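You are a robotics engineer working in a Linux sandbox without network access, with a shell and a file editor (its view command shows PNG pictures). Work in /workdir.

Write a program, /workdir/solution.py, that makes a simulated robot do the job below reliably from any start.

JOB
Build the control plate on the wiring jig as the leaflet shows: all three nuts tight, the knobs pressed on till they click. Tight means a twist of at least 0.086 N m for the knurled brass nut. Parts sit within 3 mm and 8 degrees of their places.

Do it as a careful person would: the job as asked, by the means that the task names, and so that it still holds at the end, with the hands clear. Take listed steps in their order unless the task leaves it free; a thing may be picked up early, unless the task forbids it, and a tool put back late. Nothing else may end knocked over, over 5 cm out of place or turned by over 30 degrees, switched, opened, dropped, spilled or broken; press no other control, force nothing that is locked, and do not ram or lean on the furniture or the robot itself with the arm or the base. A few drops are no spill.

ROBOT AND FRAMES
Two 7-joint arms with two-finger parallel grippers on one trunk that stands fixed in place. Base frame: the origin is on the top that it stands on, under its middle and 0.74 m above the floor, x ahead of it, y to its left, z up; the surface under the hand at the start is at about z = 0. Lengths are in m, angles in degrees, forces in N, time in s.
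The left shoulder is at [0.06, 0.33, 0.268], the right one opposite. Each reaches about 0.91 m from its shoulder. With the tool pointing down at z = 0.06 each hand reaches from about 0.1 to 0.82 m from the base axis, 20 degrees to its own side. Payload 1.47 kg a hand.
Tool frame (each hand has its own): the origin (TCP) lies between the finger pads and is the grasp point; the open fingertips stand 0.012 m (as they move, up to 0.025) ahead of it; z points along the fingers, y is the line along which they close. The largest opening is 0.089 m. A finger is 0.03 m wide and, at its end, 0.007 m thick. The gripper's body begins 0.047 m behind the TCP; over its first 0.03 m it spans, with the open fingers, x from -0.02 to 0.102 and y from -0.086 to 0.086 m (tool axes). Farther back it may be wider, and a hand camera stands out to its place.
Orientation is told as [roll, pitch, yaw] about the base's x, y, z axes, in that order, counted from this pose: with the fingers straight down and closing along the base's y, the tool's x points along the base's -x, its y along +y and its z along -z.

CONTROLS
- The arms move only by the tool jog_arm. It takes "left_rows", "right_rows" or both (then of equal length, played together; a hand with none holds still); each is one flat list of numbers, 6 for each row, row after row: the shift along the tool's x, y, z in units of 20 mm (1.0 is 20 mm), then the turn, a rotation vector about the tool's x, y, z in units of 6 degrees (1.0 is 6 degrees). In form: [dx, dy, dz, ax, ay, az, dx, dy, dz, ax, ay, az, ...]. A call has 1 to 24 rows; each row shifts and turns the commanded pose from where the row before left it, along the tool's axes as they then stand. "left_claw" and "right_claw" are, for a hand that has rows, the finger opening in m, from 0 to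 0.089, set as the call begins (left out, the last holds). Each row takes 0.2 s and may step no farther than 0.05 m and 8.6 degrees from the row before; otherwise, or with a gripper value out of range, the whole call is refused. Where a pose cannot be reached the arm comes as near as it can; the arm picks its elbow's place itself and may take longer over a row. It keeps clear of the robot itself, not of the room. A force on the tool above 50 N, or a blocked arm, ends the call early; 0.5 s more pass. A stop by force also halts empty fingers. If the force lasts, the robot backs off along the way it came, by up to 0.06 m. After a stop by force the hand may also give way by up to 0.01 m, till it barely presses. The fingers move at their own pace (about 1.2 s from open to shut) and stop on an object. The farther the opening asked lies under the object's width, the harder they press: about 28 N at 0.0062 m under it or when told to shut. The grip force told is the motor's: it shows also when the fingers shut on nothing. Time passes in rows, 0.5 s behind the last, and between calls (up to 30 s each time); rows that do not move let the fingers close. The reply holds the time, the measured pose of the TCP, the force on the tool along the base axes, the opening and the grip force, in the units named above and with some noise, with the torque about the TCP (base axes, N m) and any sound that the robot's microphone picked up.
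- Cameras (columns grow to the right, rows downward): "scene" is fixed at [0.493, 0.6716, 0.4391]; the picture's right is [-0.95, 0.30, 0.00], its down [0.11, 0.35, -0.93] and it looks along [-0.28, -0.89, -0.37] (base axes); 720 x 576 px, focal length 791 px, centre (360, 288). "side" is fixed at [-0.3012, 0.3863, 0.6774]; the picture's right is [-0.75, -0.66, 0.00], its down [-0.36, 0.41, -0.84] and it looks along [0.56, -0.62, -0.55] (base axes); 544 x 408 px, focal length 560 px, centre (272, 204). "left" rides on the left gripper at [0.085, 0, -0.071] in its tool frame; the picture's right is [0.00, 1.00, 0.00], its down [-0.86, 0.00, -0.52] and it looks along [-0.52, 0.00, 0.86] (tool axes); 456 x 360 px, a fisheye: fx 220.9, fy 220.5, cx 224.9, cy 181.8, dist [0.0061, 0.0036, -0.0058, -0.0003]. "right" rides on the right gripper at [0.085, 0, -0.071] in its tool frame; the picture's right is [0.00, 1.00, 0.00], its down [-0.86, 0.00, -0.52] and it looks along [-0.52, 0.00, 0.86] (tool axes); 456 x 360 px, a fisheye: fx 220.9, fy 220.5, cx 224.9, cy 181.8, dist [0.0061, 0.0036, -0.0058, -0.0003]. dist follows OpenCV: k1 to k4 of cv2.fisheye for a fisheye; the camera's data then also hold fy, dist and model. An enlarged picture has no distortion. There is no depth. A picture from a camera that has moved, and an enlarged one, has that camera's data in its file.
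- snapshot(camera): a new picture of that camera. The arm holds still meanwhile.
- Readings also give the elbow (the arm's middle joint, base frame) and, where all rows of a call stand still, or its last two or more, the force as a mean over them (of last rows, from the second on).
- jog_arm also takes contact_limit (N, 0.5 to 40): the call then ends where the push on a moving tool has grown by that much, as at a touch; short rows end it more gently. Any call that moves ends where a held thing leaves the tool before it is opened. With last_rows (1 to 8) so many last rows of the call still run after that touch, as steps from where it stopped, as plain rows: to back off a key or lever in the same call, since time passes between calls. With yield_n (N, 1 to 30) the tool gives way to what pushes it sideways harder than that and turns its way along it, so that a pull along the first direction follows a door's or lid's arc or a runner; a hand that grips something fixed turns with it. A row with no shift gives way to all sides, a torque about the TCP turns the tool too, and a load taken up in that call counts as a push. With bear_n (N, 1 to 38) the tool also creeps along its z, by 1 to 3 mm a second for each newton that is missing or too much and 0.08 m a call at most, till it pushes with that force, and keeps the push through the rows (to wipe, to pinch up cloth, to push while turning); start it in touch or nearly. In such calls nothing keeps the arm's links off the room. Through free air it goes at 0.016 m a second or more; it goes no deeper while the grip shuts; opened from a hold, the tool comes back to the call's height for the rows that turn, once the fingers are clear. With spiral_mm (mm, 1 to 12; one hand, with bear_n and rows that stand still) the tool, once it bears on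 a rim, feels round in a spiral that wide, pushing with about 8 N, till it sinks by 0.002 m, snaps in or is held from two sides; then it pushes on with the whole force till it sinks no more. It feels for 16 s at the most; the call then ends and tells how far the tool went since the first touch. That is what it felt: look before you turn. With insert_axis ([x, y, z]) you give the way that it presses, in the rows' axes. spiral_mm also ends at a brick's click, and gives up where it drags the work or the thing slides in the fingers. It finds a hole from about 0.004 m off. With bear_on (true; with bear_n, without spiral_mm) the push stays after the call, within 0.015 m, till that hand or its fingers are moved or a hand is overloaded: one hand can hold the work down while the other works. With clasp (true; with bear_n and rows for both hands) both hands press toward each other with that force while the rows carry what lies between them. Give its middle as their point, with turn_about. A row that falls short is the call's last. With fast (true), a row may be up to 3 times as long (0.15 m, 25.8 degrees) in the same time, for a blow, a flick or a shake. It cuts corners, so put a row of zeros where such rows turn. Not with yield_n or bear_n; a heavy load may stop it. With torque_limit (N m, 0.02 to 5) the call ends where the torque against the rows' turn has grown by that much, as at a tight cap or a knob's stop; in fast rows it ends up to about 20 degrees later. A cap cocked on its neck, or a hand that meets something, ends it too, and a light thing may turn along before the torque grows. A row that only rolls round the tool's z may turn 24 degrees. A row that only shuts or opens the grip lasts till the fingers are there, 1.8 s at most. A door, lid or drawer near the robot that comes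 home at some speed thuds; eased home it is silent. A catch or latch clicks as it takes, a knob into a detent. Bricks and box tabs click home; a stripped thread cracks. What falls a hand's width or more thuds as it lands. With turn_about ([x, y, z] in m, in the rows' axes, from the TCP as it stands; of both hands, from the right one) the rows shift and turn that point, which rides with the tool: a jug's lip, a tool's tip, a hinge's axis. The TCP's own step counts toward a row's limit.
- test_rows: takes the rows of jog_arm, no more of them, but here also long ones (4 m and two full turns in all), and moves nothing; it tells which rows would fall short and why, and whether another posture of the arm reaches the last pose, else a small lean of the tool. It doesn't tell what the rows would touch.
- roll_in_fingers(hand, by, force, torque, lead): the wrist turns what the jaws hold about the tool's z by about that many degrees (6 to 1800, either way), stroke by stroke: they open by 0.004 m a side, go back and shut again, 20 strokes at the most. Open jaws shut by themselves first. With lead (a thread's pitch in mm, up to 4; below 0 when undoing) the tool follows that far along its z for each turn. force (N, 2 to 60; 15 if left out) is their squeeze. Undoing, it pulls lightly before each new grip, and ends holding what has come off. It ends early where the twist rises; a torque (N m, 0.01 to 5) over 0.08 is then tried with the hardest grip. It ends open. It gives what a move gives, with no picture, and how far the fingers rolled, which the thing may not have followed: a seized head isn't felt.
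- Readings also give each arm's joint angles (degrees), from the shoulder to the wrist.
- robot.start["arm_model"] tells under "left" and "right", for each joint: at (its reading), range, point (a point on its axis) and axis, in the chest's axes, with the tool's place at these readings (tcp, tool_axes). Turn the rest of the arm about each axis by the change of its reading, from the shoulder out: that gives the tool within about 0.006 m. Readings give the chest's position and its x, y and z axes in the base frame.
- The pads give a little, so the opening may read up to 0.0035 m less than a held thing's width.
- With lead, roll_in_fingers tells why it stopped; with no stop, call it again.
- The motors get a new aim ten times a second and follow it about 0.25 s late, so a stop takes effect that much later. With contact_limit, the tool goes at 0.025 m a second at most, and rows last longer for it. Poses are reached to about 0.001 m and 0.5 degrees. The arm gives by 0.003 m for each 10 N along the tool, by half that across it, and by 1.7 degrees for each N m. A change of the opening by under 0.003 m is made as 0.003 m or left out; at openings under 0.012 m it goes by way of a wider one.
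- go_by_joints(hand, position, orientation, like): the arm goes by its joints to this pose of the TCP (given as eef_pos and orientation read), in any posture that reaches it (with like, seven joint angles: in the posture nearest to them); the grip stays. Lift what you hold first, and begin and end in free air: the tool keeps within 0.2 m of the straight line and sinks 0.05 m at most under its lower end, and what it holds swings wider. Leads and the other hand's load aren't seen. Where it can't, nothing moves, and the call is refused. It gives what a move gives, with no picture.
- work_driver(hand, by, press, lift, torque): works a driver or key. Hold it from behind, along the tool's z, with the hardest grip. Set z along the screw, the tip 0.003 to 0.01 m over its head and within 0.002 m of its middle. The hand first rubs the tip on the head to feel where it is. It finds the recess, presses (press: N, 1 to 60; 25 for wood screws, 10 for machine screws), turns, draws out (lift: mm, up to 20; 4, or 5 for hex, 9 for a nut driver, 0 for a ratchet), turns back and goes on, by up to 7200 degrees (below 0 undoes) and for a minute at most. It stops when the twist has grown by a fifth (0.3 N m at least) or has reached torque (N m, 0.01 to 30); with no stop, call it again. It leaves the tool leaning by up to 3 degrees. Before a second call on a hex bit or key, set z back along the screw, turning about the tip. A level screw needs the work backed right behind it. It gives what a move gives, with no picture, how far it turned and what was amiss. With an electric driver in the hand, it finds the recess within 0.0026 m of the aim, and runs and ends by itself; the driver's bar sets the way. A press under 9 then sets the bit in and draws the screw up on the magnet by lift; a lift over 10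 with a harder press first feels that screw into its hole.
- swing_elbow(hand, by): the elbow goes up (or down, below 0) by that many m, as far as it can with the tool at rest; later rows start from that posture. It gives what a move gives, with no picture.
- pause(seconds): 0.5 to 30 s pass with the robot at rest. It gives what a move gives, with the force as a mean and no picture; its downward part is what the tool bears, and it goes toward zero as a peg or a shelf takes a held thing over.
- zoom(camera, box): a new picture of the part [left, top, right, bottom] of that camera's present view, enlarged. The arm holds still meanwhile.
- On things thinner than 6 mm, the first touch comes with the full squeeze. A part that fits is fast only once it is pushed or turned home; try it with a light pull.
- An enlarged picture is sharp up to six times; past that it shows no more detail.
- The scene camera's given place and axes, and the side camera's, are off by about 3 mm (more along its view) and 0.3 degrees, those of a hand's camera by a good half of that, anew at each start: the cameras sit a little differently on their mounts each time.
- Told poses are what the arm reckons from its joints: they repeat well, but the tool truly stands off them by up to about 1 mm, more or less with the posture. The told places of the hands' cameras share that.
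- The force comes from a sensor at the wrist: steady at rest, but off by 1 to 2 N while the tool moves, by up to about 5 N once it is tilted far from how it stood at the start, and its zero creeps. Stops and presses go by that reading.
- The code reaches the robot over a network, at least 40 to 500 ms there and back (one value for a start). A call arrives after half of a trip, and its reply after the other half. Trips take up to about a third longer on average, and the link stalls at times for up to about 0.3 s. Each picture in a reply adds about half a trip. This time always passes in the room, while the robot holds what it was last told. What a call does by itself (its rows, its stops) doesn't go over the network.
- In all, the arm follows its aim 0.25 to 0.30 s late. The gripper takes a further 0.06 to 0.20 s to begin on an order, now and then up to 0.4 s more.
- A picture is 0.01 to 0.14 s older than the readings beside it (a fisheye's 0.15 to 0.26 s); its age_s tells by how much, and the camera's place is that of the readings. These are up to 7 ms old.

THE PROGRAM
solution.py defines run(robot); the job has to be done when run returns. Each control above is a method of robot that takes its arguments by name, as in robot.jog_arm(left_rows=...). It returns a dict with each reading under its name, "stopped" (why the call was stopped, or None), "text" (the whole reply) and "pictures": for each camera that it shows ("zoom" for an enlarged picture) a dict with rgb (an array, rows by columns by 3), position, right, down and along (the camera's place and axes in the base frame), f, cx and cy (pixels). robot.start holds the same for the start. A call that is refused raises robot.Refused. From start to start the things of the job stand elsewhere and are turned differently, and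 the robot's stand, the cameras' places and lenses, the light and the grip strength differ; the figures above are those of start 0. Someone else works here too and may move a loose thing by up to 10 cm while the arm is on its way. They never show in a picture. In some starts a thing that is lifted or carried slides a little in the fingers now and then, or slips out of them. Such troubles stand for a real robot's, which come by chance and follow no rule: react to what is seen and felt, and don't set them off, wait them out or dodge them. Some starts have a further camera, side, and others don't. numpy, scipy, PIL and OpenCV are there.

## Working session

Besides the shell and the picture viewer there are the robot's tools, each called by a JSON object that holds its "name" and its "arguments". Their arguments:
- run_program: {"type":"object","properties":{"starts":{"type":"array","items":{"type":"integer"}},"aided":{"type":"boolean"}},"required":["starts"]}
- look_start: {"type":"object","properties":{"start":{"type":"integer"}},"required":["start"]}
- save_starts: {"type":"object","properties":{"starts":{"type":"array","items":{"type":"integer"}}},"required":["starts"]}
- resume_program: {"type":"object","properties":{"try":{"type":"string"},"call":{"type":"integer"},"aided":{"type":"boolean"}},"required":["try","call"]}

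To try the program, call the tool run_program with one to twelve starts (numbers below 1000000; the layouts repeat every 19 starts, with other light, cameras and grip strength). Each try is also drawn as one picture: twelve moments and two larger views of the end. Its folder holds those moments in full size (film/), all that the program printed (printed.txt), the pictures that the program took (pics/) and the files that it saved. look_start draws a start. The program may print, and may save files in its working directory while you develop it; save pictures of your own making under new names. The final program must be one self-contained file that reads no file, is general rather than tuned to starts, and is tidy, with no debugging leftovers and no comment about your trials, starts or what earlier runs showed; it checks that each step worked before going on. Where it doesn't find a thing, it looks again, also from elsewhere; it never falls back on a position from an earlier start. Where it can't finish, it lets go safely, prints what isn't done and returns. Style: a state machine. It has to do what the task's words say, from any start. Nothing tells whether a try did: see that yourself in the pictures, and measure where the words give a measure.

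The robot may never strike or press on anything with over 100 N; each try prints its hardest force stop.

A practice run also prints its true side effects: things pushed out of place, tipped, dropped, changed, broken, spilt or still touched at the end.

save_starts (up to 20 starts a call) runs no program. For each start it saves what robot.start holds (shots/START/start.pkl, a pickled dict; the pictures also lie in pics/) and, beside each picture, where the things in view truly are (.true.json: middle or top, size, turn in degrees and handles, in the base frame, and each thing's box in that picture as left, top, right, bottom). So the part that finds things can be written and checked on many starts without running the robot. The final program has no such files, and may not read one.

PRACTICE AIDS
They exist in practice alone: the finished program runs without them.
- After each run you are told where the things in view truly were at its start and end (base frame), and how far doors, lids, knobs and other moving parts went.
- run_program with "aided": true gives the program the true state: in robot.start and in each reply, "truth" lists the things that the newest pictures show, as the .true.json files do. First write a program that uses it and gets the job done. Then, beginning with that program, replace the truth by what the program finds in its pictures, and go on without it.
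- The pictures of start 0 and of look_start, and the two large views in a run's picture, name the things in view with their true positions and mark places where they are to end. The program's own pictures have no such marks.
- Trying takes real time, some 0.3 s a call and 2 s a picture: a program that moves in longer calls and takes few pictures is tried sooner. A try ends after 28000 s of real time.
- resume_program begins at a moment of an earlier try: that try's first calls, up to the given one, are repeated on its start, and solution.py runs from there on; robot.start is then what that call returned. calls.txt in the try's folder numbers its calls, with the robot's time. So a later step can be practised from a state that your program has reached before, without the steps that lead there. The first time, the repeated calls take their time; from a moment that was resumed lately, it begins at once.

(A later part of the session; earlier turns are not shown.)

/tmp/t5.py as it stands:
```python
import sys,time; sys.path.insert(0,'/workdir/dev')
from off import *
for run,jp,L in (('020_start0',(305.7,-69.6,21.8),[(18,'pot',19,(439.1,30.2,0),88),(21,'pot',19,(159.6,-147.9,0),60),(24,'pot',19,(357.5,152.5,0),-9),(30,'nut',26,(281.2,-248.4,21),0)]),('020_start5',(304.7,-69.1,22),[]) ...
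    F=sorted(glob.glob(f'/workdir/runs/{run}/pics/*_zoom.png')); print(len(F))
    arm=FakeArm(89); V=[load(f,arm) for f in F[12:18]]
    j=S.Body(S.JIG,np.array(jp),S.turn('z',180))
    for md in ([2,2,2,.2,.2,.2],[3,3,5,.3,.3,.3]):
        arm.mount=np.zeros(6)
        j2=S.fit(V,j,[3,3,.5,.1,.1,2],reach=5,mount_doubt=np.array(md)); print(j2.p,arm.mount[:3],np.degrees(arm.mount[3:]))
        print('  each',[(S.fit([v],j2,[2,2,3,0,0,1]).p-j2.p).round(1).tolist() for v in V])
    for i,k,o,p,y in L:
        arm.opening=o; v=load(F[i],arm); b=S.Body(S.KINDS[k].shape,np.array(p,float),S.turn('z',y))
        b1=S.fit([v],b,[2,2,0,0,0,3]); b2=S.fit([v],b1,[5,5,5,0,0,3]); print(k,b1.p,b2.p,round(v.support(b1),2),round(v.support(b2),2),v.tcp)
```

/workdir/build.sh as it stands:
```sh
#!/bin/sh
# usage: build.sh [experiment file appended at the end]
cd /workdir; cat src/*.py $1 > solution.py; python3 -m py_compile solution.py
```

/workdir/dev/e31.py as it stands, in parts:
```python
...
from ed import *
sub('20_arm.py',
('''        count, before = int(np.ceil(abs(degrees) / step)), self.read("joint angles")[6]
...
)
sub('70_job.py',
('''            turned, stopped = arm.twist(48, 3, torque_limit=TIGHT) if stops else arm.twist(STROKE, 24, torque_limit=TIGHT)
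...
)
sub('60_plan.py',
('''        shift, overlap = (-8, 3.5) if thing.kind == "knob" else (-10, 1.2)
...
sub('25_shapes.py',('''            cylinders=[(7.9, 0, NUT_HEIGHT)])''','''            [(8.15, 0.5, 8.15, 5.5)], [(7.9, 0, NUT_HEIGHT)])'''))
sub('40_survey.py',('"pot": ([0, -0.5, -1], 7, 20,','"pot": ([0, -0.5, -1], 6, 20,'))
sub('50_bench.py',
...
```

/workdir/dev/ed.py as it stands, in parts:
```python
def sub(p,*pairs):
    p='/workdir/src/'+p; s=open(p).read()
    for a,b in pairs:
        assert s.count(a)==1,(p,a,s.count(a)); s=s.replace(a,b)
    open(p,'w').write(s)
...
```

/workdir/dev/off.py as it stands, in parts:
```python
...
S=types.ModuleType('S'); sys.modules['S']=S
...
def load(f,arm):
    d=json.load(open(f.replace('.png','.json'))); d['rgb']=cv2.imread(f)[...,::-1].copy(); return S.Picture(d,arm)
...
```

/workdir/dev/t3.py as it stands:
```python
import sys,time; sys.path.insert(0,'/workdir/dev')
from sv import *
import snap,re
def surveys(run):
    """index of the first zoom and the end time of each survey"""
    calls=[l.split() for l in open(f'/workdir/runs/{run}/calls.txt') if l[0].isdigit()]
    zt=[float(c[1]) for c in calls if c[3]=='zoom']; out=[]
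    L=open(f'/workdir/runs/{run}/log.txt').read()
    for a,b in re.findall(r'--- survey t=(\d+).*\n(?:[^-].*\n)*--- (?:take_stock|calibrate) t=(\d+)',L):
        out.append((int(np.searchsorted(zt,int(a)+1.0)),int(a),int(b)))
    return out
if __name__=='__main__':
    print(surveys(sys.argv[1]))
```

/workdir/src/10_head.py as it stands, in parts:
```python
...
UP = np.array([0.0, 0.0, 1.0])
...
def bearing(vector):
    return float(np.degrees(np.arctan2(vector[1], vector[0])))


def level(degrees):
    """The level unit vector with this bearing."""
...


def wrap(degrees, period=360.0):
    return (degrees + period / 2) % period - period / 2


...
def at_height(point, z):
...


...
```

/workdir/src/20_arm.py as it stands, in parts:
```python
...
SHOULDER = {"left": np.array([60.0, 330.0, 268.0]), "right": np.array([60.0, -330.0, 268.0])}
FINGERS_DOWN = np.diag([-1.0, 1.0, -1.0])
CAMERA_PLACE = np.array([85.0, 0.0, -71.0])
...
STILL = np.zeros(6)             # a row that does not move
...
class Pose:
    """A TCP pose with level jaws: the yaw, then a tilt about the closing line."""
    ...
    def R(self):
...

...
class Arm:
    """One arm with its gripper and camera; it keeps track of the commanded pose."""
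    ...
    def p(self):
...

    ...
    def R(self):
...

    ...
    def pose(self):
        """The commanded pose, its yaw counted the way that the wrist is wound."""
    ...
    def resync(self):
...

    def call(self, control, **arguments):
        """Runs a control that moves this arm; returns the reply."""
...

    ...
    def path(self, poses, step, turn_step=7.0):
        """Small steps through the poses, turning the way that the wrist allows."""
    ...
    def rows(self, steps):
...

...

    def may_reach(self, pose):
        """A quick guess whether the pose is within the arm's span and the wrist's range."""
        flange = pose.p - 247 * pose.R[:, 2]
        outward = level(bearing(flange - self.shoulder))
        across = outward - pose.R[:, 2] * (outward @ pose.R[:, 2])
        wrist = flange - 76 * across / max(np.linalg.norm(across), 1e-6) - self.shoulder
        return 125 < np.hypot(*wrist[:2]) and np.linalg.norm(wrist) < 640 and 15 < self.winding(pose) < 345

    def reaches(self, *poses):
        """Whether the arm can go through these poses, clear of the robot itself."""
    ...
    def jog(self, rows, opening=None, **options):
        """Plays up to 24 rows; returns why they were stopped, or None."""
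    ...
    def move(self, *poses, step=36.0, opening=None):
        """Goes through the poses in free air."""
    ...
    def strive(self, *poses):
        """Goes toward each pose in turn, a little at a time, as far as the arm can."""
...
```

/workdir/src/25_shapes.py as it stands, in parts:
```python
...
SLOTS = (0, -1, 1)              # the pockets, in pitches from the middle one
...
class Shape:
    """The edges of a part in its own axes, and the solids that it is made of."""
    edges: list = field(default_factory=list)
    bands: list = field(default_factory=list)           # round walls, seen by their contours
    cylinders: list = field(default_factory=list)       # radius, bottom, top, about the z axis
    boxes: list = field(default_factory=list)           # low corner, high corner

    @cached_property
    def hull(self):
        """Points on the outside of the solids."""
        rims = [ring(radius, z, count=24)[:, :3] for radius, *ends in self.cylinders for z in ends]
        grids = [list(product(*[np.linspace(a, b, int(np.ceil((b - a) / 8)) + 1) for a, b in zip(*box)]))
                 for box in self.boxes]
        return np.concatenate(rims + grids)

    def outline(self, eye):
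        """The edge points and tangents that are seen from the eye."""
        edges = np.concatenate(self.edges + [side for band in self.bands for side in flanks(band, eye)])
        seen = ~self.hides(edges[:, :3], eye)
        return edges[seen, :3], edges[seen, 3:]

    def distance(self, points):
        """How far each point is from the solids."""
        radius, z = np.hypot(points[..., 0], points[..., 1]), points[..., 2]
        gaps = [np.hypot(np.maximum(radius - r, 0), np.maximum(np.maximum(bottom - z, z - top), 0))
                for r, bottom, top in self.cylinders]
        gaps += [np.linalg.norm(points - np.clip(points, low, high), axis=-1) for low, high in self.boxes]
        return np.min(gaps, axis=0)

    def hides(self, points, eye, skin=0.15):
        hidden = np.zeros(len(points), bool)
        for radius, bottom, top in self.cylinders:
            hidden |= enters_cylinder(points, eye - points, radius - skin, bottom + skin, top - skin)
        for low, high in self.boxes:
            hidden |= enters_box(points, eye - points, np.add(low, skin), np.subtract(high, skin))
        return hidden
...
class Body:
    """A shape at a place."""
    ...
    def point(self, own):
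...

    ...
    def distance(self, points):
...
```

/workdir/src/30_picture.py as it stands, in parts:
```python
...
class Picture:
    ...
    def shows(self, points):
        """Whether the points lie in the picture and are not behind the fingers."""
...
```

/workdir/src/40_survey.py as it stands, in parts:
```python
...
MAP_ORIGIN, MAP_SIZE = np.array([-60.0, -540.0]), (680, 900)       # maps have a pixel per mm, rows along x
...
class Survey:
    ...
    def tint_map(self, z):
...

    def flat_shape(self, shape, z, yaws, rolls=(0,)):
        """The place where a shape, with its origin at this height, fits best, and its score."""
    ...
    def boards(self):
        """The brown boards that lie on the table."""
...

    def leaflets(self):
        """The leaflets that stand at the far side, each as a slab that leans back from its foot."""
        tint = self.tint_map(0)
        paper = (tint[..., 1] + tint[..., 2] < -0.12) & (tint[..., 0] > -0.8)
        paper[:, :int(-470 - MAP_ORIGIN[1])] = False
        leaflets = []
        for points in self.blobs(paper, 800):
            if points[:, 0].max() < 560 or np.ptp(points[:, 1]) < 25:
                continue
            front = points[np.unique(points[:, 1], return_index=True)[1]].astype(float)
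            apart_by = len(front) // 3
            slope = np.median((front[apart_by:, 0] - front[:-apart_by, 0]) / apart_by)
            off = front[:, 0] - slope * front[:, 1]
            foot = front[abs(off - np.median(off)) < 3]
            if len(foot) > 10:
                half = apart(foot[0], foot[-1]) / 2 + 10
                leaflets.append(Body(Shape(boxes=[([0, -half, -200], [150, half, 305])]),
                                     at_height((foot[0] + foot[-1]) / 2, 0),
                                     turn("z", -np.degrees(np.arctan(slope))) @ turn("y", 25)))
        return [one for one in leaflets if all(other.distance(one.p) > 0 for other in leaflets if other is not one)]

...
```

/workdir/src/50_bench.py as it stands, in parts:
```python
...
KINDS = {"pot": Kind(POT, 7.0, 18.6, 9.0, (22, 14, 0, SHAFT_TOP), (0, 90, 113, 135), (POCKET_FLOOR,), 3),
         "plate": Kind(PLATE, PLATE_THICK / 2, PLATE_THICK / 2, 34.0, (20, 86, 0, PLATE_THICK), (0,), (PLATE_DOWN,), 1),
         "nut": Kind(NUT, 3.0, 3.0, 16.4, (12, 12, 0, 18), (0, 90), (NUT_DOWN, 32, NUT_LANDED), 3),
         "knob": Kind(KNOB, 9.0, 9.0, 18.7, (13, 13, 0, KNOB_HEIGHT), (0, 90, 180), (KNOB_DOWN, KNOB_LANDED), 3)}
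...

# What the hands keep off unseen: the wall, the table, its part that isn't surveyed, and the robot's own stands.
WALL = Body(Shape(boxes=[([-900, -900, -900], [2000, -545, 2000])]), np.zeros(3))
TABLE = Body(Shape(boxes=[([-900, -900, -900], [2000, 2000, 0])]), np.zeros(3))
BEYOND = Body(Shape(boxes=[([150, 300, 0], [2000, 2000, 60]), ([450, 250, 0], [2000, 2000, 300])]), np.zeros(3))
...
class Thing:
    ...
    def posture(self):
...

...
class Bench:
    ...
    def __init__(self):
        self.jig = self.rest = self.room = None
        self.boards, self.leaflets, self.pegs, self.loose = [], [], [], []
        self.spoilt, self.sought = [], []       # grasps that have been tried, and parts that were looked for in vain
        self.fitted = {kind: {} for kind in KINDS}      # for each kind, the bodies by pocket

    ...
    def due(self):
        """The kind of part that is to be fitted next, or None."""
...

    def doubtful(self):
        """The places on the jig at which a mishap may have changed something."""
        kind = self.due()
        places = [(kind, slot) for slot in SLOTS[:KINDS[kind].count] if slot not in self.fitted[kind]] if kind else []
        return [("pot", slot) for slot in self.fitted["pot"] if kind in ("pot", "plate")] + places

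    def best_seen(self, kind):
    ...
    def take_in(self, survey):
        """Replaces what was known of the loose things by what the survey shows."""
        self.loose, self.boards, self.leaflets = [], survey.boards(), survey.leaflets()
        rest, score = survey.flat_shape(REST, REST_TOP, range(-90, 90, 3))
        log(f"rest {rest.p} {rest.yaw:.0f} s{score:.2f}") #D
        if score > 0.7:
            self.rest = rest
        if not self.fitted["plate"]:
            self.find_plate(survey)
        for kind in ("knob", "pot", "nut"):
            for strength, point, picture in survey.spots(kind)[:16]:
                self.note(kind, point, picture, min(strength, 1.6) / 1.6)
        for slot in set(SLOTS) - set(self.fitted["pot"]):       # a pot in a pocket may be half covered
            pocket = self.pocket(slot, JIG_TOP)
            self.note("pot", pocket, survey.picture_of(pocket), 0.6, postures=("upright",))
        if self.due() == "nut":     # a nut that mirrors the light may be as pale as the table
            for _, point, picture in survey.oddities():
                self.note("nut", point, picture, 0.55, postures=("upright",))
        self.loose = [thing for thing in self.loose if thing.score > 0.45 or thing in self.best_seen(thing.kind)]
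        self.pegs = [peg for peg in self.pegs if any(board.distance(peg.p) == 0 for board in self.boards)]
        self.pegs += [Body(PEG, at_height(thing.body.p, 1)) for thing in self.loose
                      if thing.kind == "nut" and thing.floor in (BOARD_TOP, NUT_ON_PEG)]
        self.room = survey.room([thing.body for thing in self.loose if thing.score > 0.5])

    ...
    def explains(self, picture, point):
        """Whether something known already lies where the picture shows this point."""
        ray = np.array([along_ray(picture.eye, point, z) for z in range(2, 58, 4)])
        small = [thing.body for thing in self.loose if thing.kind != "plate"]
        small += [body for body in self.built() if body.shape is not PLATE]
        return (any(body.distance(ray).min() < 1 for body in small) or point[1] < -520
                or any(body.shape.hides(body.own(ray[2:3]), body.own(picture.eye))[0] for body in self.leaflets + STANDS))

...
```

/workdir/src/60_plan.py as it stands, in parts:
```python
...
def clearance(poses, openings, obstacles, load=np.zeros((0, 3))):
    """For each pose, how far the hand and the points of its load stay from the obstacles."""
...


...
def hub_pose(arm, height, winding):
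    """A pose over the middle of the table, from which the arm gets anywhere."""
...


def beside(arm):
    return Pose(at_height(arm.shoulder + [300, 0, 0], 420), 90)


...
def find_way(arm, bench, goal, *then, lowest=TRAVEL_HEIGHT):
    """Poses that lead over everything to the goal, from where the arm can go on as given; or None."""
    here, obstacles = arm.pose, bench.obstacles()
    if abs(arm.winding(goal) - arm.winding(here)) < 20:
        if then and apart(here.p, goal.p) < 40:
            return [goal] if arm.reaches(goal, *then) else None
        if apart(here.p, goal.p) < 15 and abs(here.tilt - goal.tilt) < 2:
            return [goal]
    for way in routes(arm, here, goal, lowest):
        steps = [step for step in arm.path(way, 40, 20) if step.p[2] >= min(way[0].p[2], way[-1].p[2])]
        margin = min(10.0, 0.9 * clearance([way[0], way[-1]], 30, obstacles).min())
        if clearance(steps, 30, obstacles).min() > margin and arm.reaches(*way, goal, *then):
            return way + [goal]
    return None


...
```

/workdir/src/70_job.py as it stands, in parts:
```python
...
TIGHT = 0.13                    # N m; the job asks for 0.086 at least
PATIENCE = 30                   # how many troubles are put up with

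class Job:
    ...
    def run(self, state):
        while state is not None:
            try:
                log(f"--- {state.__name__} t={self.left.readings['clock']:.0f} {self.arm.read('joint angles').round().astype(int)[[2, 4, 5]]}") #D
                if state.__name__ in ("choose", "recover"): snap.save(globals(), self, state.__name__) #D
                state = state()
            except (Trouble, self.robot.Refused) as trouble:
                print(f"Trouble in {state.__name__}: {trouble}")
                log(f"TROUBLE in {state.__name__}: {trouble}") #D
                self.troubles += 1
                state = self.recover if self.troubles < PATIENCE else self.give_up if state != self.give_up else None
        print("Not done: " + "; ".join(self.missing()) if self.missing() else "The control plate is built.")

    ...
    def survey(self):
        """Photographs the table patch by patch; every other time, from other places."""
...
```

{"name": "resume_program", "arguments": {"try": "048_start41", "call": 526}}

```text
start 41: the program ran to its end; ended at 773 s after 2 calls; force stops 0; side effects: none; picture: runs/049_start41/film.png
truly, at the start (base frame, m): control pot middle [0.285, 0.051, 0.017], turned 150.0 degrees; control pot middle [0.294, 0.17, 0.017], turned 45.0 degrees; control pot middle [0.386, 0.171, 0.017], turned -154.0 degrees; control plate middle [0.41, -0.025, 0.015], turned -67.0 degrees; knurled brass nut middle [0.296, -0.284, 0.024], turned 92.0 degrees; black dome knob middle [0.183, -0.271, 0.009], turned 71.0 degrees; knurled brass nut middle [0.346, -0.283, 0.024], turned 92.0 degrees; black dome knob middle [0.376, 0.064, 0.009], turned 150.0 degrees; knurled brass nut middle [0.396, -0.282, 0.024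], turned 92.0 degrees; black dome knob middle [0.37, -0.042, 0.009], turned -160.0 degrees; control plate leaflet middle [0.596, -0.051, 0.133], turned -95.0 degrees; plate rest middle [0.41, -0.024, 0.007], turned -67.0 degrees; knob board middle [0.347, -0.311, 0.013], turned -88.0 degrees; pole piece middle [0.394, 0.296, 0.021], turned -90.0 degrees; pole piece middle [0.362, 0.296, 0.021], turned -90.0 degrees; pole piece middle [0.33, 0.296, 0.021], turned -90.0 degrees
truly, at the end (base frame, m): control pot middle [0.297, -0.025, 0.03], turned -89.0 degrees; control pot middle [0.299, -0.07, 0.03], turned -88.0 degrees; control pot middle [0.299, -0.115, 0.03], turned -89.0 degrees; control plate middle [0.303, -0.07, 0.028], turned -89.0 degrees; knurled brass nut middle [0.296, -0.284, 0.024], turned 92.0 degrees; black dome knob middle [0.183, -0.271, 0.009], turned 71.0 degrees; knurled brass nut middle [0.346, -0.283, 0.024], turned 92.0 degrees; black dome knob middle [0.376, 0.064, 0.009], turned 150.0 degrees; knurled brass nut middle [0.396, -0.282, 0.024], turned 92.0 degrees; black dome knob middle [0.37, -0.042, 0.009], turned -160.0 degrees; knob board middle [0.347, -0.311, 0.013], turned -88.0 degrees; control plate leaflet middle [0.596, -0.051, 0.133], turned -95.0 degrees; plate rest middle [0.41, -0.025, 0.007], turned -67.0 degrees
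start [[0.3594, -0.1941, 0.3974], [0.2, -0.2, 111.2], [31.9, -27.0, -5.4, 114.5, -2.2, 92.5, 95.8], [-0.0111, -0.3797, 0.5532]] stopped in row 6 (right hand): the arm was blocked; the commanded pose is now the measured one
{'at': [-55.25, -29.15, 41.31, 127.61, 19.44, 75.8, 157.31], 'range': [[-175.0, 175.0], [-116.0, 118.0], [-175.0, 175.0], [-3.0, 181.0], [-175.0, 175.0], [-95.0, 178.0], [-175.0, 175.0]], 'point': [[0.06, -0.33, 0.0], [0.06, -0.33, 0.0], [-0.0214, -0.2127, 0.2559], [0.0268, -0.2213, 0.2751], [0.3597, -0.3322, 0.2628], [0.3597, -0.3322, 0.2628], [0.4301, -0.3614, 0.1659]], 'axis': [[0.0, 0.0, 1.0], [0.8217, 0.5699, 0.0], [-0.2777, 0.4003, 0.8733], [0.2886, 0.9018, -0.3216], [0.8953, -0.3732, -0.2431], [0.3851, 0.9229, 0.0014], [0.0025, 0.0004, -1.0]], 'slides': [False, False, False, False, False, False, False], 'tcp': [0.4305, -0.3614, 0.0161], 'tool_axes': [[-1.0, -0.0008, -0.0025], [-0.0008, 1.0, 0.0004], [0.0025, 0.0004, -1.0]]}
```

```bash
cd /workdir; ls runs/049_start41/pics runs/049_start41/film; cat runs/049_start41/pics/*.json | head -40 | cut -c1-400
```

```text
runs/049_start41/film:
00_0s.png
01_38s.png
02_62s.png
03_109s.png
04_141s.png
05_200s.png
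06_257s.png
07_367s.png
08_454s.png
09_624s.png
10_733s.png
11_773s.png

runs/049_start41/pics:
578_scene.json
578_scene.png
579_side.json
579_side.png
{"position": [0.1639, 0.6757, 0.3493], "right": [-0.9818, -0.1897, 0.0], "down": [-0.0524, 0.271, -0.9612], "along": [0.1824, -0.9437, -0.276], "f": 758.0, "cx": 360.0, "cy": 288.0, "age_s": 0.099}{"position": [0.3905, 0.7887, 0.9007], "right": [-0.9933, 0.1152, 0.0], "down": [0.0797, 0.687, -0.7222], "along": [-0.0832, -0.7174, -0.6916], "f": 560.5, "cx": 272.0, "cy": 204.0, "age_s": 0.068}
```

{"name": "look_start", "arguments": {"start": 41}}

```text
clock: 0.0
left_eef_pos: [0.4625, 0.0046, 0.2908]
left_orientation: [0.0, 0.0, 0.1]
left_force: [0.0, 0.0, 0.0]
left_ft_torque: [0.0, 0.0, 0.0]
left_width: 0.0889
left_finger_force: 0.1
left_joint angles: [25.2, 7.9, 14.8, 97.3, -2.1, 75.1, -139.5]
left_elbow: [0.1359, 0.2791, 0.551]
right_eef_pos: [0.4307, -0.3612, 0.2842]
right_orientation: [0.0, -0.1, 0.1]
right_force: [0.0, 0.0, 0.0]
right_ft_torque: [0.0, 0.0, 0.0]
right_width: 0.0889
right_finger_force: 0.1
right_joint angles: [-55.3, -29.2, 41.3, 127.6, 19.4, 75.8, 157.3]
right_elbow: [0.027, -0.2212, 0.5432]
chest position: [0.0001, 0.0, 0.268]
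chest axes: [[1.0, 0.0004, 0.0], [-0.0004, 1.0, 0.0], [0.0, 0.0, 1.0]]
pictures: runs/050_start41/pics/000_scene.png, runs/050_start41/pics/000_right.png, runs/050_start41/pics/000_left.png, runs/050_start41/pics/000_side.png
```

View /workdir/runs/049_start41/pics/579_side.png

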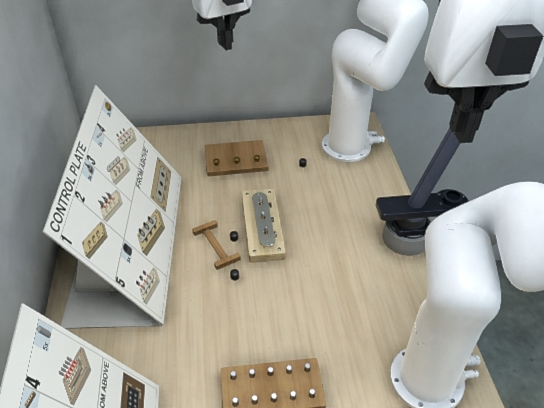

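View /workdir/runs/049_start41/pics/578_scene.png

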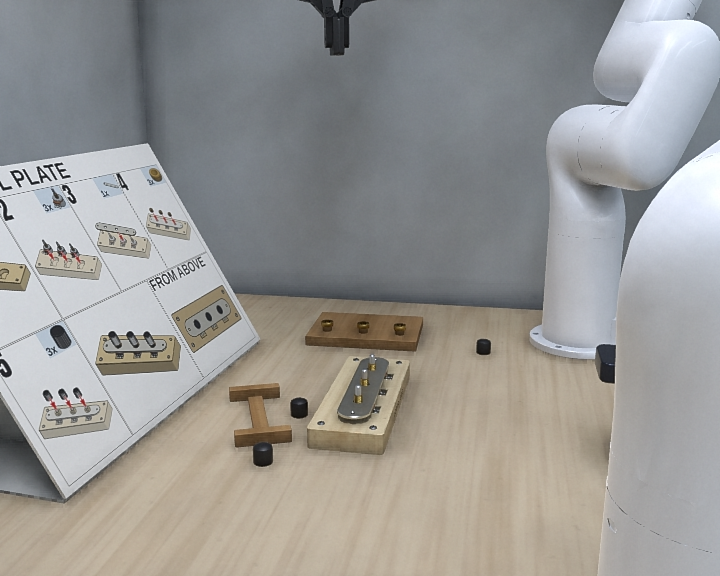

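```bash
cd /workdir; cat > exp/r1.py <<'EOF'


def run(robot):
    readings = dict(robot.start)
    def say(tag): print(tag, [readings[k] for k in ("right_eef_pos", "right_joint angles", "right_elbow")], readings.get("stopped"))
    pics = {n: robot.snapshot(camera=n)["pictures"][n] for n in ("left", "right")}
    robot.start["pictures"] = pics
    left, right = Arm(robot, "left", readings), Arm(robot, "right", readings)
    say("start"); print("left", readings["left_joint angles"], readings["left_elbow"])
    left.move(beside(left), Pose(np.array([420., 100, 480]), 20, 0))
    left.strive(Pose(np.array([380., 60, 520]), 50, 55))
    print(left.p, left.pose)
    for s in right.path([beside(right)], 20):
        stop = right.jog(right.rows([s]) + [STILL])
        say("step")
        if stop: break
    robot.snapshot(camera="left"); robot.snapshot(camera="side")
EOF
./build.sh exp/r1.py
```

```text
(no output)
```

{"name": "resume_program", "arguments": {"try": "048_start41", "call": 525}}

```text
start 41: the program ran to its end; ended at 790 s after 15 calls; force stops 0; side effects: none; picture: runs/051_start41/film.png
truly, at the start (base frame, m): control pot middle [0.285, 0.051, 0.017], turned 150.0 degrees; control pot middle [0.294, 0.17, 0.017], turned 45.0 degrees; control pot middle [0.386, 0.171, 0.017], turned -154.0 degrees; control plate middle [0.41, -0.025, 0.015], turned -67.0 degrees; knurled brass nut middle [0.296, -0.284, 0.024], turned 92.0 degrees; black dome knob middle [0.183, -0.271, 0.009], turned 71.0 degrees; knurled brass nut middle [0.346, -0.283, 0.024], turned 92.0 degrees; black dome knob middle [0.376, 0.064, 0.009], turned 150.0 degrees; knurled brass nut middle [0.396, -0.282, 0.024], turned 92.0 degrees; black dome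 knob middle [0.37, -0.042, 0.009], turned -160.0 degrees; control plate leaflet middle [0.596, -0.051, 0.133], turned -95.0 degrees; plate rest middle [0.41, -0.024, 0.007], turned -67.0 degrees; knob board middle [0.347, -0.311, 0.013], turned -88.0 degrees; pole piece middle [0.394, 0.296, 0.021], turned -90.0 degrees; pole piece middle [0.362, 0.296, 0.021], turned -90.0 degrees; pole piece middle [0.33, 0.296, 0.021], turned -90.0 degrees
truly, at the end (base frame, m): control pot middle [0.297, -0.025, 0.03], turned -89.0 degrees; control pot middle [0.299, -0.07, 0.03], turned -88.0 degrees; control pot middle [0.299, -0.115, 0.03], turned -89.0 degrees; control plate middle [0.303, -0.07, 0.028], turned -89.0 degrees; knurled brass nut middle [0.296, -0.284, 0.024], turned 92.0 degrees; black dome knob middle [0.183, -0.271, 0.009], turned 71.0 degrees; knurled brass nut middle [0.346, -0.283, 0.024], turned 92.0 degrees; black dome knob middle [0.376, 0.064, 0.009], turned 150.0 degrees; knurled brass nut middle [0.396, -0.282, 0.024], turned 92.0 degrees; black dome knob middle [0.37, -0.042, 0.009], turned -160.0 degrees; knob board middle [0.347, -0.311, 0.013], turned -88.0 degrees; control plate leaflet middle [0.596, -0.051, 0.133], turned -95.0 degrees; plate rest middle [0.41, -0.025, 0.007], turned -67.0 degrees
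start [[0.357, -0.0626, 0.3801], [39.0, -14.4, 2.6, 107.0, 0.4, 87.4, 89.7], [0.0409, -0.3417, 0.5652]] None
left [14.2, -48.2, -1.9, 90.9, -2.2, 137.4, -78.8] [-0.1179, 0.3771, 0.502]
[379.7  59.6 519.8] Pose(p=array([379.7,  59.6, 519.8]), yaw=np.float64(50.48201521484836), tilt=55.100040949493156)
step [[0.3573, -0.0817, 0.3828], [37.8, -16.9, 1.6, 108.8, 0.6, 87.8, 90.2], [0.0321, -0.3499, 0.564]] None
step [[0.3577, -0.1008, 0.3859], [36.5, -18.8, 0.8, 110.0, 0.4, 88.7, 91.5], [0.024, -0.3559, 0.5621]] None
step [[0.358, -0.1194, 0.3879], [35.3, -20.7, 0.0, 111.3, 0.1, 89.4, 92.0], [0.015, -0.3621, 0.5608]] None
step [[0.358, -0.1389, 0.391], [33.9, -22.6, -0.9, 112.3, -0.3, 90.3, 92.9], [0.0071, -0.366, 0.559]] None
step [[0.3589, -0.1578, 0.3942], [32.5, -24.1, -1.8, 113.0, -0.7, 91.2, 93.7], [-0.0002, -0.3698, 0.5568]] None
step [[0.3592, -0.1773, 0.3969], [33.3, -25.8, -4.5, 113.8, -2.0, 92.0, 95.0], [-0.005, -0.378, 0.555]] None
step [[0.3593, -0.1955, 0.3988], [31.8, -27.1, -5.3, 114.3, -2.5, 92.8, 95.6], [-0.011, -0.38, 0.5531]] None
step [[0.3592, -0.2013, 0.3979], [25.4, -27.0, -1.4, 114.5, -0.8, 93.1, 94.0], [-0.0182, -0.3681, 0.5529]] stopped in row 2 (right hand): the arm was blocked (forearm on something outside); the commanded pose is now the measured one
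```

```bash
cd /workdir; ls runs/051_start41/pics; python3 -c "
import cv2,glob
f=sorted(glob.glob('runs/051_start41/pics/*left.png'))[-1]
im=cv2.imread(f); cv2.imwrite('view/m1.png',cv2.resize(im,None,fx=2,fy=2,interpolation=cv2.INTER_CUBIC))"
```

```text
576_left.json
576_left.png
577_right.json
577_right.png
590_left.json
590_left.png
591_side.json
591_side.png
```

View /workdir/view/m1.png

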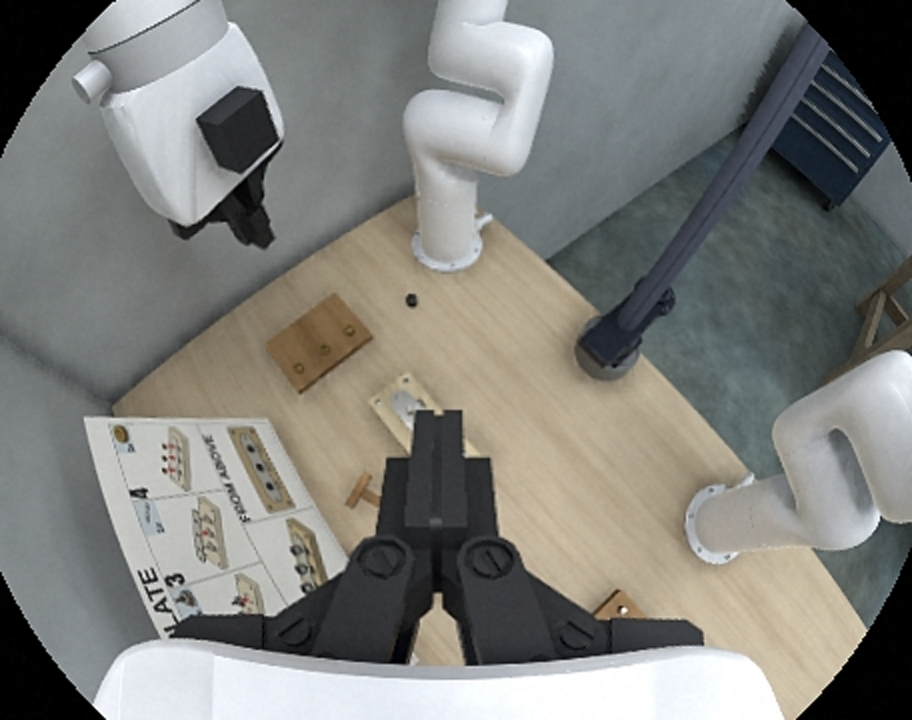

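```bash
cd /workdir; python3 -c "
import json,cv2,numpy as np
c=json.load(open('runs/051_start41/pics/590_left.json')); print(c)
K=np.array([[c['f'],0,c['cx']],[0,c.get('fy',c['f']),c['cy']],[0,0,1]]); D=np.array(c['dist'])
A=np.array([c['right'],c['down'],c['along']]); e=np.array(c['position'])
def ray(u,v):
    x=np.array([(u/2-c['cx'])/c['f'],(v/2-c['cy'])/c['f']]); r=np.hypot(*x); th=r
    for _ in range(20): th=r/(1+D[0]*th**2+D[1]*th**4+D[2]*th**6+D[3]*th**8)
    return np.r_[np.sin(th)*x/r,np.cos(th)]@A
for n,u,v,z in (('floor',552,262,-.74),('floor',650,185,-.74),('floor',740,130,-.74),('edge',112,408,0),('edge',240,300,0),('edge',400,200,0)):
    d=ray(u,v); print(n,(e+d*(z-e[2])/d[2]).round(3))
"; grep -n "WALL" src/*.py
```

```text
{'position': [0.3843, 0.0664, 0.6292], 'right': [-0.7705, 0.6374, -0.002], 'down': [0.5831, 0.7035, -0.4063], 'along': [-0.2575, -0.3143, -0.9137], 'f': 220.9, 'cx': 224.9, 'cy': 181.8, 'fy': 220.5, 'dist': [0.0061, 0.0036, -0.0058, -0.0003], 'model': 'fisheye', 'age_s': 0.23}
floor [-0.589 -0.485 -0.74 ]
floor [-1.356 -0.516 -0.74 ]
floor [-2.511 -0.481 -0.74 ]
edge [ 0.746 -0.48   0.   ]
edge [ 0.421 -0.493  0.   ]
edge [ 0.057 -0.487  0.   ]
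src/50_bench.py:24:WALL = Body(Shape(boxes=[([-900, -900, -900], [2000, -545, 2000])]), np.zeros(3))
src/50_bench.py:169:        return self.fixtures() + [WALL, BEYOND] + STANDS + self.leaflets + self.pegs + self.built() + loose
```

```bash
cd /workdir; cat dev/ed.py; cat dev/t5.py; cat dev/sv.py | head -40; grep -h "grasp right" runs/03*/log.txt runs/04*/log.txt 2>/dev/null | sort | uniq -c | sort -rn | head; grep -H "grasp left knob \[ *4.*-3[6-9]" runs/*/log.txt | head -5
```

```text
def sub(p,*pairs):
    p='/workdir/src/'+p; s=open(p).read()
    for a,b in pairs:
        assert s.count(a)==1,(p,a,s.count(a)); s=s.replace(a,b)
    open(p,'w').write(s)
def between(p,a,b,new):
    p='/workdir/src/'+p; s=open(p).read(); i=s.index(a); j=s.index(b,i) if b else len(s); open(p,'w').write(s[:i]+new+s[j:])
"""t5.py RUN... : take_in on the first survey of each run, against the true start"""
import sys,time,os; sys.path.insert(0,'/workdir/dev')
from t3 import *
S.log=lambda *a:None
def truth(n):
    T={}
    for f in glob.glob(f'/workdir/shots/{n%19}/pics/*.true.json'):
        for t in json.load(open(f))['things']: T[(t['name'],tuple(t['centre']))]=t
    return list(T.values())
for run in sys.argv[1:]:
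    n=int(run.split('start')[1]); snaps=sorted(glob.glob(f'/workdir/runs/{run}/state_*.pkl'))
    if snaps:
        job,_=snap.load(vars(S),None,snaps[0]); mount,jig=job.left.mount,job.bench.jig
    else: mount=jig=None
    sv=survey(run,0,mount); b=S.Bench(); t0=time.time()
    b.jig=jig or sv.flat_shape(S.JIG,22,range(160,201,2))[0]
    b.take_in(sv); dt=time.time()-t0; T=truth(n); out=[]
    for kind in S.KINDS:
        tr=[t for t in T if kind in t['name'].split()[-1]]
        best=b.best_seen(kind)
        for t in tr:
            c=1000*np.array(t['centre']); d=[S.apart(c,x.middle) for x in best]
            if not d or min(d)>(8 if kind=='pot' else 4): out.append(f"MISS {kind} {c} tilt {t['tilt']} nearest {min(d,default=-1):.1f}")
            else:
                x=best[int(np.argmin(d))]
                if abs(x.body.lean-t['tilt'])>12 or abs(x.body.hull[:,2].min()-max(0,1000*t['foot_top_z'][0]))>2.5 or x.score<.55: out.append(f"{kind} {c} tilt {t['tilt']} foot {t['foot_top_z'][0]}: lean {x.body.lean:.0f} floor {x.floor:.0f} s{x.score:.2f}")
        extra=[x for x in b.loose if x.kind==kind and x not in best]
        if extra: out.append(f"extra {kind} "+str([(x.middle.round().tolist(),round(x.score,2)) for x in extra]))
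    pl=b.best_seen('plate')[0]
    print(run,f'{dt:.0f}s rest off {S.apart(b.rest.p,pl.middle):.1f} {S.wrap(b.rest.yaw-pl.body.yaw,180):.1f} first:',[x.kind for x in b.candidates('pot')]); [print('   ',o) for o in out]; sys.stdout.flush()
"""sv.py RUN:first_zoom_index ... : survey mosaics"""
import sys; sys.path.insert(0,'/workdir/dev')
from off import *
def survey(run,i,mount=None):
    F=sorted(glob.glob(glob.glob(f'/workdir/runs/{run}')[0]+'/pics/*_zoom.png'),key=lambda f:int(f.split('/')[-1].split('_')[0])); arm=FakeArm(0,mount)
    M=[m for m,_ in S.survey_poses(False)]
    return S.Survey(list(zip(M,[load(f,arm) for f in F[i:i+len(M)]])))
def mosaic(sv):
    whole=np.zeros(S.MAP_SIZE+(3,),np.float32)
    for p,w,logs,shown in sv.patches(0): whole[w][shown]=np.exp(logs[shown])-10
    return np.clip(255*(np.clip(whole[...,::-1],0,255)/255)**.75,0,255).astype(np.uint8)[::-1,::-1].copy()
if __name__=='__main__':
    ims=[mosaic(survey(a.split(':')[0],int(a.split(':')[1]))) for a in sys.argv[1:]]
    if len(ims)%2 and len(ims)>1: ims.append(ims[0]*0)
    im=np.vstack([np.hstack(ims[i:i+2]) for i in range(0,len(ims),2)]); k=.75 if len(ims)>1 else 1
    cv2.imwrite('view/m1.png',cv2.resize(im,None,fx=k,fy=k,interpolation=cv2.INTER_AREA))
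      1 grasp right pot [224.1 241.7  32.4] yaw 254 tilt 0 open 19.0 cost 5.9
      1 grasp right pot [223.7 237.7  32.4] yaw 255 tilt 0 open 19.0 cost 2.2
      1 grasp right knob [ 124.2 -215.7   32.4] yaw 240 tilt -22 open 28.54001890769026 cost 12.2 slide None
      1 grasp right knob [ 124.  -216.2   32.4] yaw 240 tilt -22 open 28.54001890769026 cost 12.2 slide None
```

```bash
cd /workdir; python3 - <<'EOF'
import sys; sys.path.insert(0,'dev')
from ed import *
sub('40_survey.py',
('''    def leaflets(self):
        """The leaflets that stand at the far side, each as a slab that leans back from its foot."""
        tint = self.tint_map(0)
        paper = (tint[..., 1] + tint[..., 2] < -0.12) & (tint[..., 0] > -0.8)
        paper[:, :int(-470 - MAP_ORIGIN[1])] = False
''','''    @cached_property
    def bare(self):
        """A map of where the bare table shows."""
        tint = self.tint_map(0)
        bare = (tint[..., 0] > -0.6) & (abs(tint[..., 1]) < 0.09) & (abs(tint[..., 2]) < 0.12)
        return cv2.morphologyEx(bare.astype(np.uint8), cv2.MORPH_CLOSE, np.ones((3, 3), np.uint8))

    @cached_property
    def right_edge(self):
        """The y at which the table meets the wall, or else at which the map ends."""
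        return MAP_ORIGIN[1] + np.argmax(self.bare[200:560].mean(0) > 0.4)

    def wall(self):
        return Body(Shape(boxes=[([-900, -900, -900], [2000, self.right_edge, 2000])]), np.zeros(3))

    def leaflets(self):
        """The leaflets that stand at the far side, each as a slab that leans back from its foot."""
        tint = self.tint_map(0)
        paper = (tint[..., 1] + tint[..., 2] < -0.12) & (tint[..., 0] > -0.8)
        paper[:, :int(self.right_edge + 15 - MAP_ORIGIN[1])] = False
'''),
('''        tint = self.tint_map(0)
        bare = (tint[..., 0] > -0.6) & (abs(tint[..., 1]) < 0.09) & (abs(tint[..., 2]) < 0.12)
        bare = cv2.morphologyEx(bare.astype(np.uint8), cv2.MORPH_CLOSE, np.ones((3, 3), np.uint8))
        for body in known:''','''        bare = self.bare.copy()
        for body in known:'''))
EOF
./build.sh; cat > dev/t8.py <<'EOF'
"""t8.py RUN... : wall and leaflets of the first survey"""
import sys; sys.path.insert(0,'/workdir/dev')
from t3 import *
for run in sys.argv[1:]:
    sv=survey(run,0,None); jig=sv.flat_shape(S.JIG,22,range(170,191,2))[0]
    prof=sv.bare[200:560].mean(0)
    print(run,'jig',jig.p.round(),'edge',sv.right_edge,'diff',round(sv.right_edge-jig.p[1]),[(x.p[:2].round().tolist(), round(x.yaw), round(x.shape.boxes[0][1][1])) for x in sv.leaflets()],prof[:90:10].round(1)); sys.stdout.flush()
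EOF
ls -d runs/030_* runs/032_* runs/048_* | xargs -n1 basename | tr '\n' ' '; nproc; ls -d runs/030_* runs/032_* runs/048_* | xargs -n1 basename | xargs -P4 -n4 python3 dev/t8.py; grep -l "grasp right knob" runs/*/log.txt
```

```text
030_start10 030_start13 030_start14 030_start16 030_start18 030_start2 030_start3 030_start4 030_start6 030_start7 032_start20 032_start28 032_start31 032_start34 048_start40 048_start41 048_start47 048_start49 2
030_start10 jig [305. -69.  22.] edge -476.0 diff -407 [([508.0, -26.0], 4, 221)] [0. 0. 0. 0. 0. 0. 0. 1. 1.]
032_start31 jig [255. -69.  22.] edge -479.0 diff -410 [([451.0, -24.0], 1, 222)] [0. 0. 0. 0. 0. 0. 0. 1. 1.]
030_start18 jig [305. -70.  22.] edge -477.0 diff -407 [([526.0, -70.0], 0, 221)] [0. 0. 0. 0. 0. 0. 0. 1. 1.]
030_start6 jig [305. -70.  22.] edge -477.0 diff -407 [([514.0, -98.0], 1, 222)] [0. 0. 0. 0. 0. 0. 0. 1. 1.]
030_start13 jig [202. -70.  22.] edge -480.0 diff -410 [([426.0, -85.0], 2, 222)] [0. 0. 0. 0. 0. 0. 1. 1. 1.]
032_start34 jig [ 257. -119.   22.] edge -528.0 diff -409 [([451.0, -38.0], 1, 222), ([477.0, 280.0], 0, 45)] [0. 0. 1. 1. 1. 1. 1. 1. 1.]
030_start2 jig [307. -71.  22.] edge -476.0 diff -405 [([492.0, -58.0], -1, 221)] [0. 0. 0. 0. 0. 0. 0. 1. 1.]
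030_start7 jig [ 252. -171.   22.] edge -534.0 diff -363 [([472.0, -226.0], 2, 224), ([474.0, 254.0], 0, 71)] [0. 1. 1. 1. 1. 1. 1. 1. 1.]
030_start14 jig [306. -68.  22.] edge -475.0 diff -407 [([539.0, -60.0], 1, 221)] [0. 0. 0. 0. 0. 0. 0. 1. 1.]
048_start40 jig [307. -73.  22.] edge -480.0 diff -407 [([493.0, -61.0], -1, 221), ([528.0, 302.0], 0, 23)] [0.  0.  0.  0.  0.  0.  0.8 1.  1. ]
030_start3 jig [307. -68.  22.] edge -474.0 diff -406 [([506.0, -41.0], -5, 221)] [0. 0. 0. 0. 0. 0. 0. 1. 1.]
032_start20 jig [306. -68.  22.] edge -475.0 diff -407 [([519.0, -35.0], -4, 221)] [0. 0. 0. 0. 0. 0. 0. 1. 1.]
030_start16 jig [303. -72.  22.] edge -483.0 diff -411 [([526.0, -73.0], 0, 222)] [0. 0. 0. 0. 0. 0. 1. 1. 1.]
030_start4 jig [305. -68.  22.] edge -476.0 diff -408 [([493.0, -90.0], 1, 222)] [0. 0. 0. 0. 0. 0. 0. 1. 1.]
048_start41 jig [304. -74.  22.] edge -485.0 diff -411 [([504.0, -48.0], -5, 222)] [0. 0. 0. 0. 0. 0. 1. 1. 1.]
032_start28 jig [ 306. -169.   22.] edge -534.0 diff -365 [([501.0, -102.0], 2, 223), ([528.0, 254.0], 0, 71)] [0.  1.  1.  1.  1.  1.  1.  0.8 0.6]
048_start47 jig [ 306. -169.   22.] edge -534.0 diff -365 [([501.0, -101.0], 2, 222), ([528.0, 254.0], 0, 71)] [0.  1.  1.  1.  1.  1.  1.  0.8 0.6]
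048_start49 jig [ 258. -117.   22.] edge -521.0 diff -404 [([482.0, -52.0], -2, 221), ([478.0, 280.0], 0, 45)] [0. 0. 1. 1. 1. 1. 1. 1. 1.]
runs/022_start15/log.txt
runs/034_start34/log.txt
```

```bash
cd /workdir; python3 - <<'EOF'
import sys; sys.path.insert(0,'dev')
from ed import *
sub('20_arm.py',
('''    def may_reach(self, pose):
        """A quick guess whether the pose is within the arm's span and the wrist's range."""
        flange = pose.p - 247 * pose.R[:, 2]
        outward = level(bearing(flange - self.shoulder))
        across = outward - pose.R[:, 2] * (outward @ pose.R[:, 2])
        wrist = flange - 76 * across / max(np.linalg.norm(across), 1e-6) - self.shoulder
        return''','''    def to_wrist(self, pose):
        """The way from the shoulder to the wrist, with the arm in its plain posture."""
        flange = pose.p - 247 * pose.R[:, 2]
        outward = level(bearing(flange - self.shoulder))
        across = outward - pose.R[:, 2] * (outward @ pose.R[:, 2])
        return flange - 76 * across / max(np.linalg.norm(across), 1e-6) - self.shoulder

    def elbow_housing(self, pose):
        """About where the housing on the elbow's right side is in this pose."""
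        wrist = self.to_wrist(pose)
        span, heading = np.linalg.norm(wrist), bearing(wrist)
        cosine = (UPPER_ARM ** 2 + span ** 2 - FOREARM ** 2) / (2 * UPPER_ARM * span)
        rise = np.arcsin(wrist[2] / span) + np.arccos(np.clip(cosine, -1, 1))
        return self.shoulder + UPPER_ARM * (np.cos(rise) * level(heading) + np.sin(rise) * UP) + 60 * level(heading - 90)

    def may_reach(self, pose):
        """A quick guess whether the pose is within the arm's span and the wrist's range."""
        wrist = self.to_wrist(pose)
        return'''),
('''FINGERS_DOWN = ''','''UPPER_ARM, FOREARM = 298.0, 351.0
FINGERS_DOWN = '''))
sub('50_bench.py',
('''# What the hands keep off unseen: the wall, the table, its part that isn't surveyed, and the robot's own stands.
WALL = Body(Shape(boxes=[([-900, -900, -900], [2000, -545, 2000])]), np.zeros(3))
''','''# What the hands keep off unseen: the table, its part that isn't surveyed, and the robot's own stands.
'''),
('self.jig = self.rest = self.room = None','self.jig = self.rest = self.wall = self.room = None'),
('[WALL, BEYOND]','[self.wall, BEYOND]'),
('''        self.loose, self.boards, self.leaflets = [], survey.boards(), survey.leaflets()
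''','''        self.loose, self.wall, self.boards, self.leaflets = [], survey.wall(), survey.boards(), survey.leaflets()
'''),
('or point[1] < -520','or self.wall.distance(point) < 5'),
('''        """The places on the jig at which a mishap may have changed something."""
        kind = self.due()
        places = [(kind, slot) for slot in SLOTS[:KINDS[kind].count] if slot not in self.fitted[kind]] if kind else []
        return [("pot", slot) for slot in self.fitted["pot"] if kind in ("pot", "plate")] + places
''','''        """The places on the jig at which a mishap may have changed something; the pots' unless the plate is on."""
        kind, pots = self.due(), list(self.fitted["pot"])
        if kind is not None:
            yield from [(kind, slot) for slot in SLOTS[:KINDS[kind].count] if slot not in self.fitted[kind]]
        if not self.fitted["plate"]:
            yield from [("pot", slot) for slot in pots]
'''))
sub('60_plan.py',
('arm.shoulder + [300, 0, 0], 420','arm.shoulder + [400, 0, 0], 420'),
('''        if clearance(steps, 30, obstacles).min() > margin and arm.reaches(*way, goal, *then):
''','''        elbows = np.array([arm.elbow_housing(pose) for pose in steps + [goal, *then]])
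        if (clearance(steps, 30, obstacles).min() > margin and bench.wall.distance(elbows).min() > 68
                and arm.reaches(*way, goal, *then)):
'''))
sub('70_job.py',
('''                self.troubles += 1
''','''                self.troubles += 8 if "blocked" in str(trouble) else 1
'''),
('''PATIENCE = 30                   # how many troubles are put up with''','''PATIENCE = 30                   # how many troubles are put up with; a blocked arm counts for several'''))
EOF
grep -n "obstacles()\|find_way" src/70_job.py; cat dev/snap.py; cat dev/mc.py
```

```text
45:        way = find_way(self.arm, self.bench, goal, lowest=lowest)
57:        arm.strive(*find_way(arm, self.bench, hub) or [arm.pose.at_height(max(arm.p[2], 160)), hub])
475:            elif arm.contorted or find_way(arm, self.bench, Pose(self.bench.pocket(0, TRAVEL_HEIGHT), arm.pose.yaw)) is None:
"""Snapshots of the Job for resume_program (development only)."""
import pickle,gzip,glob
class P(pickle.Pickler):
    def persistent_id(s,o):
        if o is s.robot: return 'robot'
        return s.names.get(id(o))
class U(pickle.Unpickler):
    def persistent_load(s,n): return s.robot if n=='robot' else s.G[n]
def save(G,job,state):
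    pics=job.left.readings.pop('pictures',None); survey,job.last_survey=job.last_survey,None
    with gzip.open(f"state_{job.left.readings['clock']:07.1f}.pkl",'wb',1) as f:
        p=P(f); p.robot=job.robot; p.names={id(v):k for k,v in G.items() if (isinstance(v,type) and v.__module__==G['__name__']) or isinstance(v,(G['Shape'],G['Body']))}
        p.dump((job,state))
    job.last_survey=survey
def load(G,robot,f):
    u=U(gzip.open(f)); u.G=G; u.robot=robot; job,state=u.load()
    if robot is not None: job.left.readings.update({k:v for k,v in robot.start.items() if k!='pictures'})
    job.bench.__dict__.setdefault('spoilt',[]); job.bench.__dict__.setdefault('sought',[])
    job.__dict__.setdefault('shaken',False)
    return job,state
def find(run,t):
    return min(glob.glob(f'/workdir/runs/{run}/state_*.pkl'),key=lambda f:abs(float(f.split('state_')[1][:-4])-t))
from off import *
import time
class A(S.Arm):
    def __init__(s): s.name='left'; s.shoulder=S.SHOULDER['left']
    pose=S.Pose(np.array([300,0,108.]),120)
B=S.Bench(); B.jig=S.Body(S.JIG,np.array([255,-69,22.]),S.turn('z',180)); B.rest=S.Body(S.REST,np.array([346,-90,14.1]),S.turn('z',-2))
B.boards=[S.Body(S.Shape(boxes=[([-74,-55,0],[74,55,14])]),np.array([323,-301,0.]),S.turn('z',28))]
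B.leaflets=[S.Body(S.Shape(boxes=[([0,-222,-200],[150,222,305])]),np.array([450,-21,0.]),S.turn('y',25))]
for k in S.SLOTS: B.fitted['pot'][k]=B.place('pot',k)
B.fitted['plate'][0]=B.place('plate',0)
rng=np.random.default_rng(0); arm=A()
def thing(kind,x,y,lean,yaw):
    b=S.resting(kind,S.turn('yz',(lean,yaw)),np.array([x,y,0.]),0)
    return S.Thing(kind,S.replace(b,shape=S.POT).turned(rng.uniform(0,360) if lean==0 else 180+rng.uniform(-100,100)) if kind=='pot' else b,0)
for kind,lean in (('knob',0),('knob',90),('knob',180),('nut',0),('nut',90),('pot',0),('pot',90),('pot',113))[int(sys.argv[1])::2]:
    bad=[];n=dr=0;t=time.time();tm=0
    while n<60:
        x,y=rng.uniform(180,450),rng.uniform(-260,60); T=thing(kind,x,y,lean,rng.uniform(0,360))
        d=min(o.distance(T.body.hull).min() for o in B.obstacles())
        if not 0.1<d<12: continue
        n+=1; B.loose=[T]
        if not S.grasps_for(T,arm,B,B.obstacles(T)):
            t1=time.time(); D=next(S.drags_for(T,arm,B),None); tm=max(tm,time.time()-t1)
            if D is None: bad.append((round(x),round(y)))
            else: dr+=1
        B.loose=[]
    print(kind,lean,'drags',dr,'bad',len(bad),'of',n,bad[:14],round((time.time()-t)/n,2),round(tm,1),flush=True)
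```

```bash
cd /workdir; cat > exp/r1.py <<'EOF'


def run(robot):
    readings = dict(robot.start)
    def say(tag): print(tag, right.p.round(), np.round(readings["right_joint angles"]).astype(int), (1000*np.array(readings["right_elbow"])).round(), readings.get("stopped") or "")
    pics = {n: robot.snapshot(camera=n)["pictures"][n] for n in ("left", "right")}
    robot.start["pictures"] = pics
    left, right = Arm(robot, "left", readings), Arm(robot, "right", readings)
    say("start")
    def posture():
        pose = hub_pose(right, 380, 180)
        right.call("go_by_joints", hand="right", position=(pose.p / 1000).tolist(), orientation=[0, 0, wrap(pose.yaw)], like=[42 - 75, -35, 55, 107, 30, 76, 0])
        right.resync(); say("posture")
    def tour(*poses):
        worst = None
        for pose in poses:
            if not right.reaches(pose): print("no reach", pose); continue
            steps = right.path([pose], 30); ys = []
            for k in range(0, len(steps), 3):
                stop = right.jog(right.rows(steps[k:k + 3]) + [STILL]); ys.append(round(1000 * readings["right_elbow"][1]))
                if stop: break
            say(f"at {min(ys)}")
            if stop: return
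    posture()
    P = lambda x, y, z, yaw, tilt=0: Pose(np.array([x, y, z], float), yaw, tilt)
    tour(hub_pose(right, 108, 180), P(124, -216, 108, 240, -22), P(124, -216, 70, 240, -22), P(124, -216, 108, 240, -22), P(200, -150, 108, 200), P(220, 0, 108, 200),
         P(186, -331, 108, 180), P(415, -391, 108, 150), P(200, -150, 108, 120, 50), hub_pose(right, 380, 180))
    posture()
    tour(beside(right))
    right.call("swing_elbow", hand="right", by=0.3); say("swung")
    tour(Pose(at_height(right.shoulder + [70, 0, 0], 560), 90), beside(right))
    posture()
EOF
./build.sh exp/r1.py
```

```text
(no output)
```

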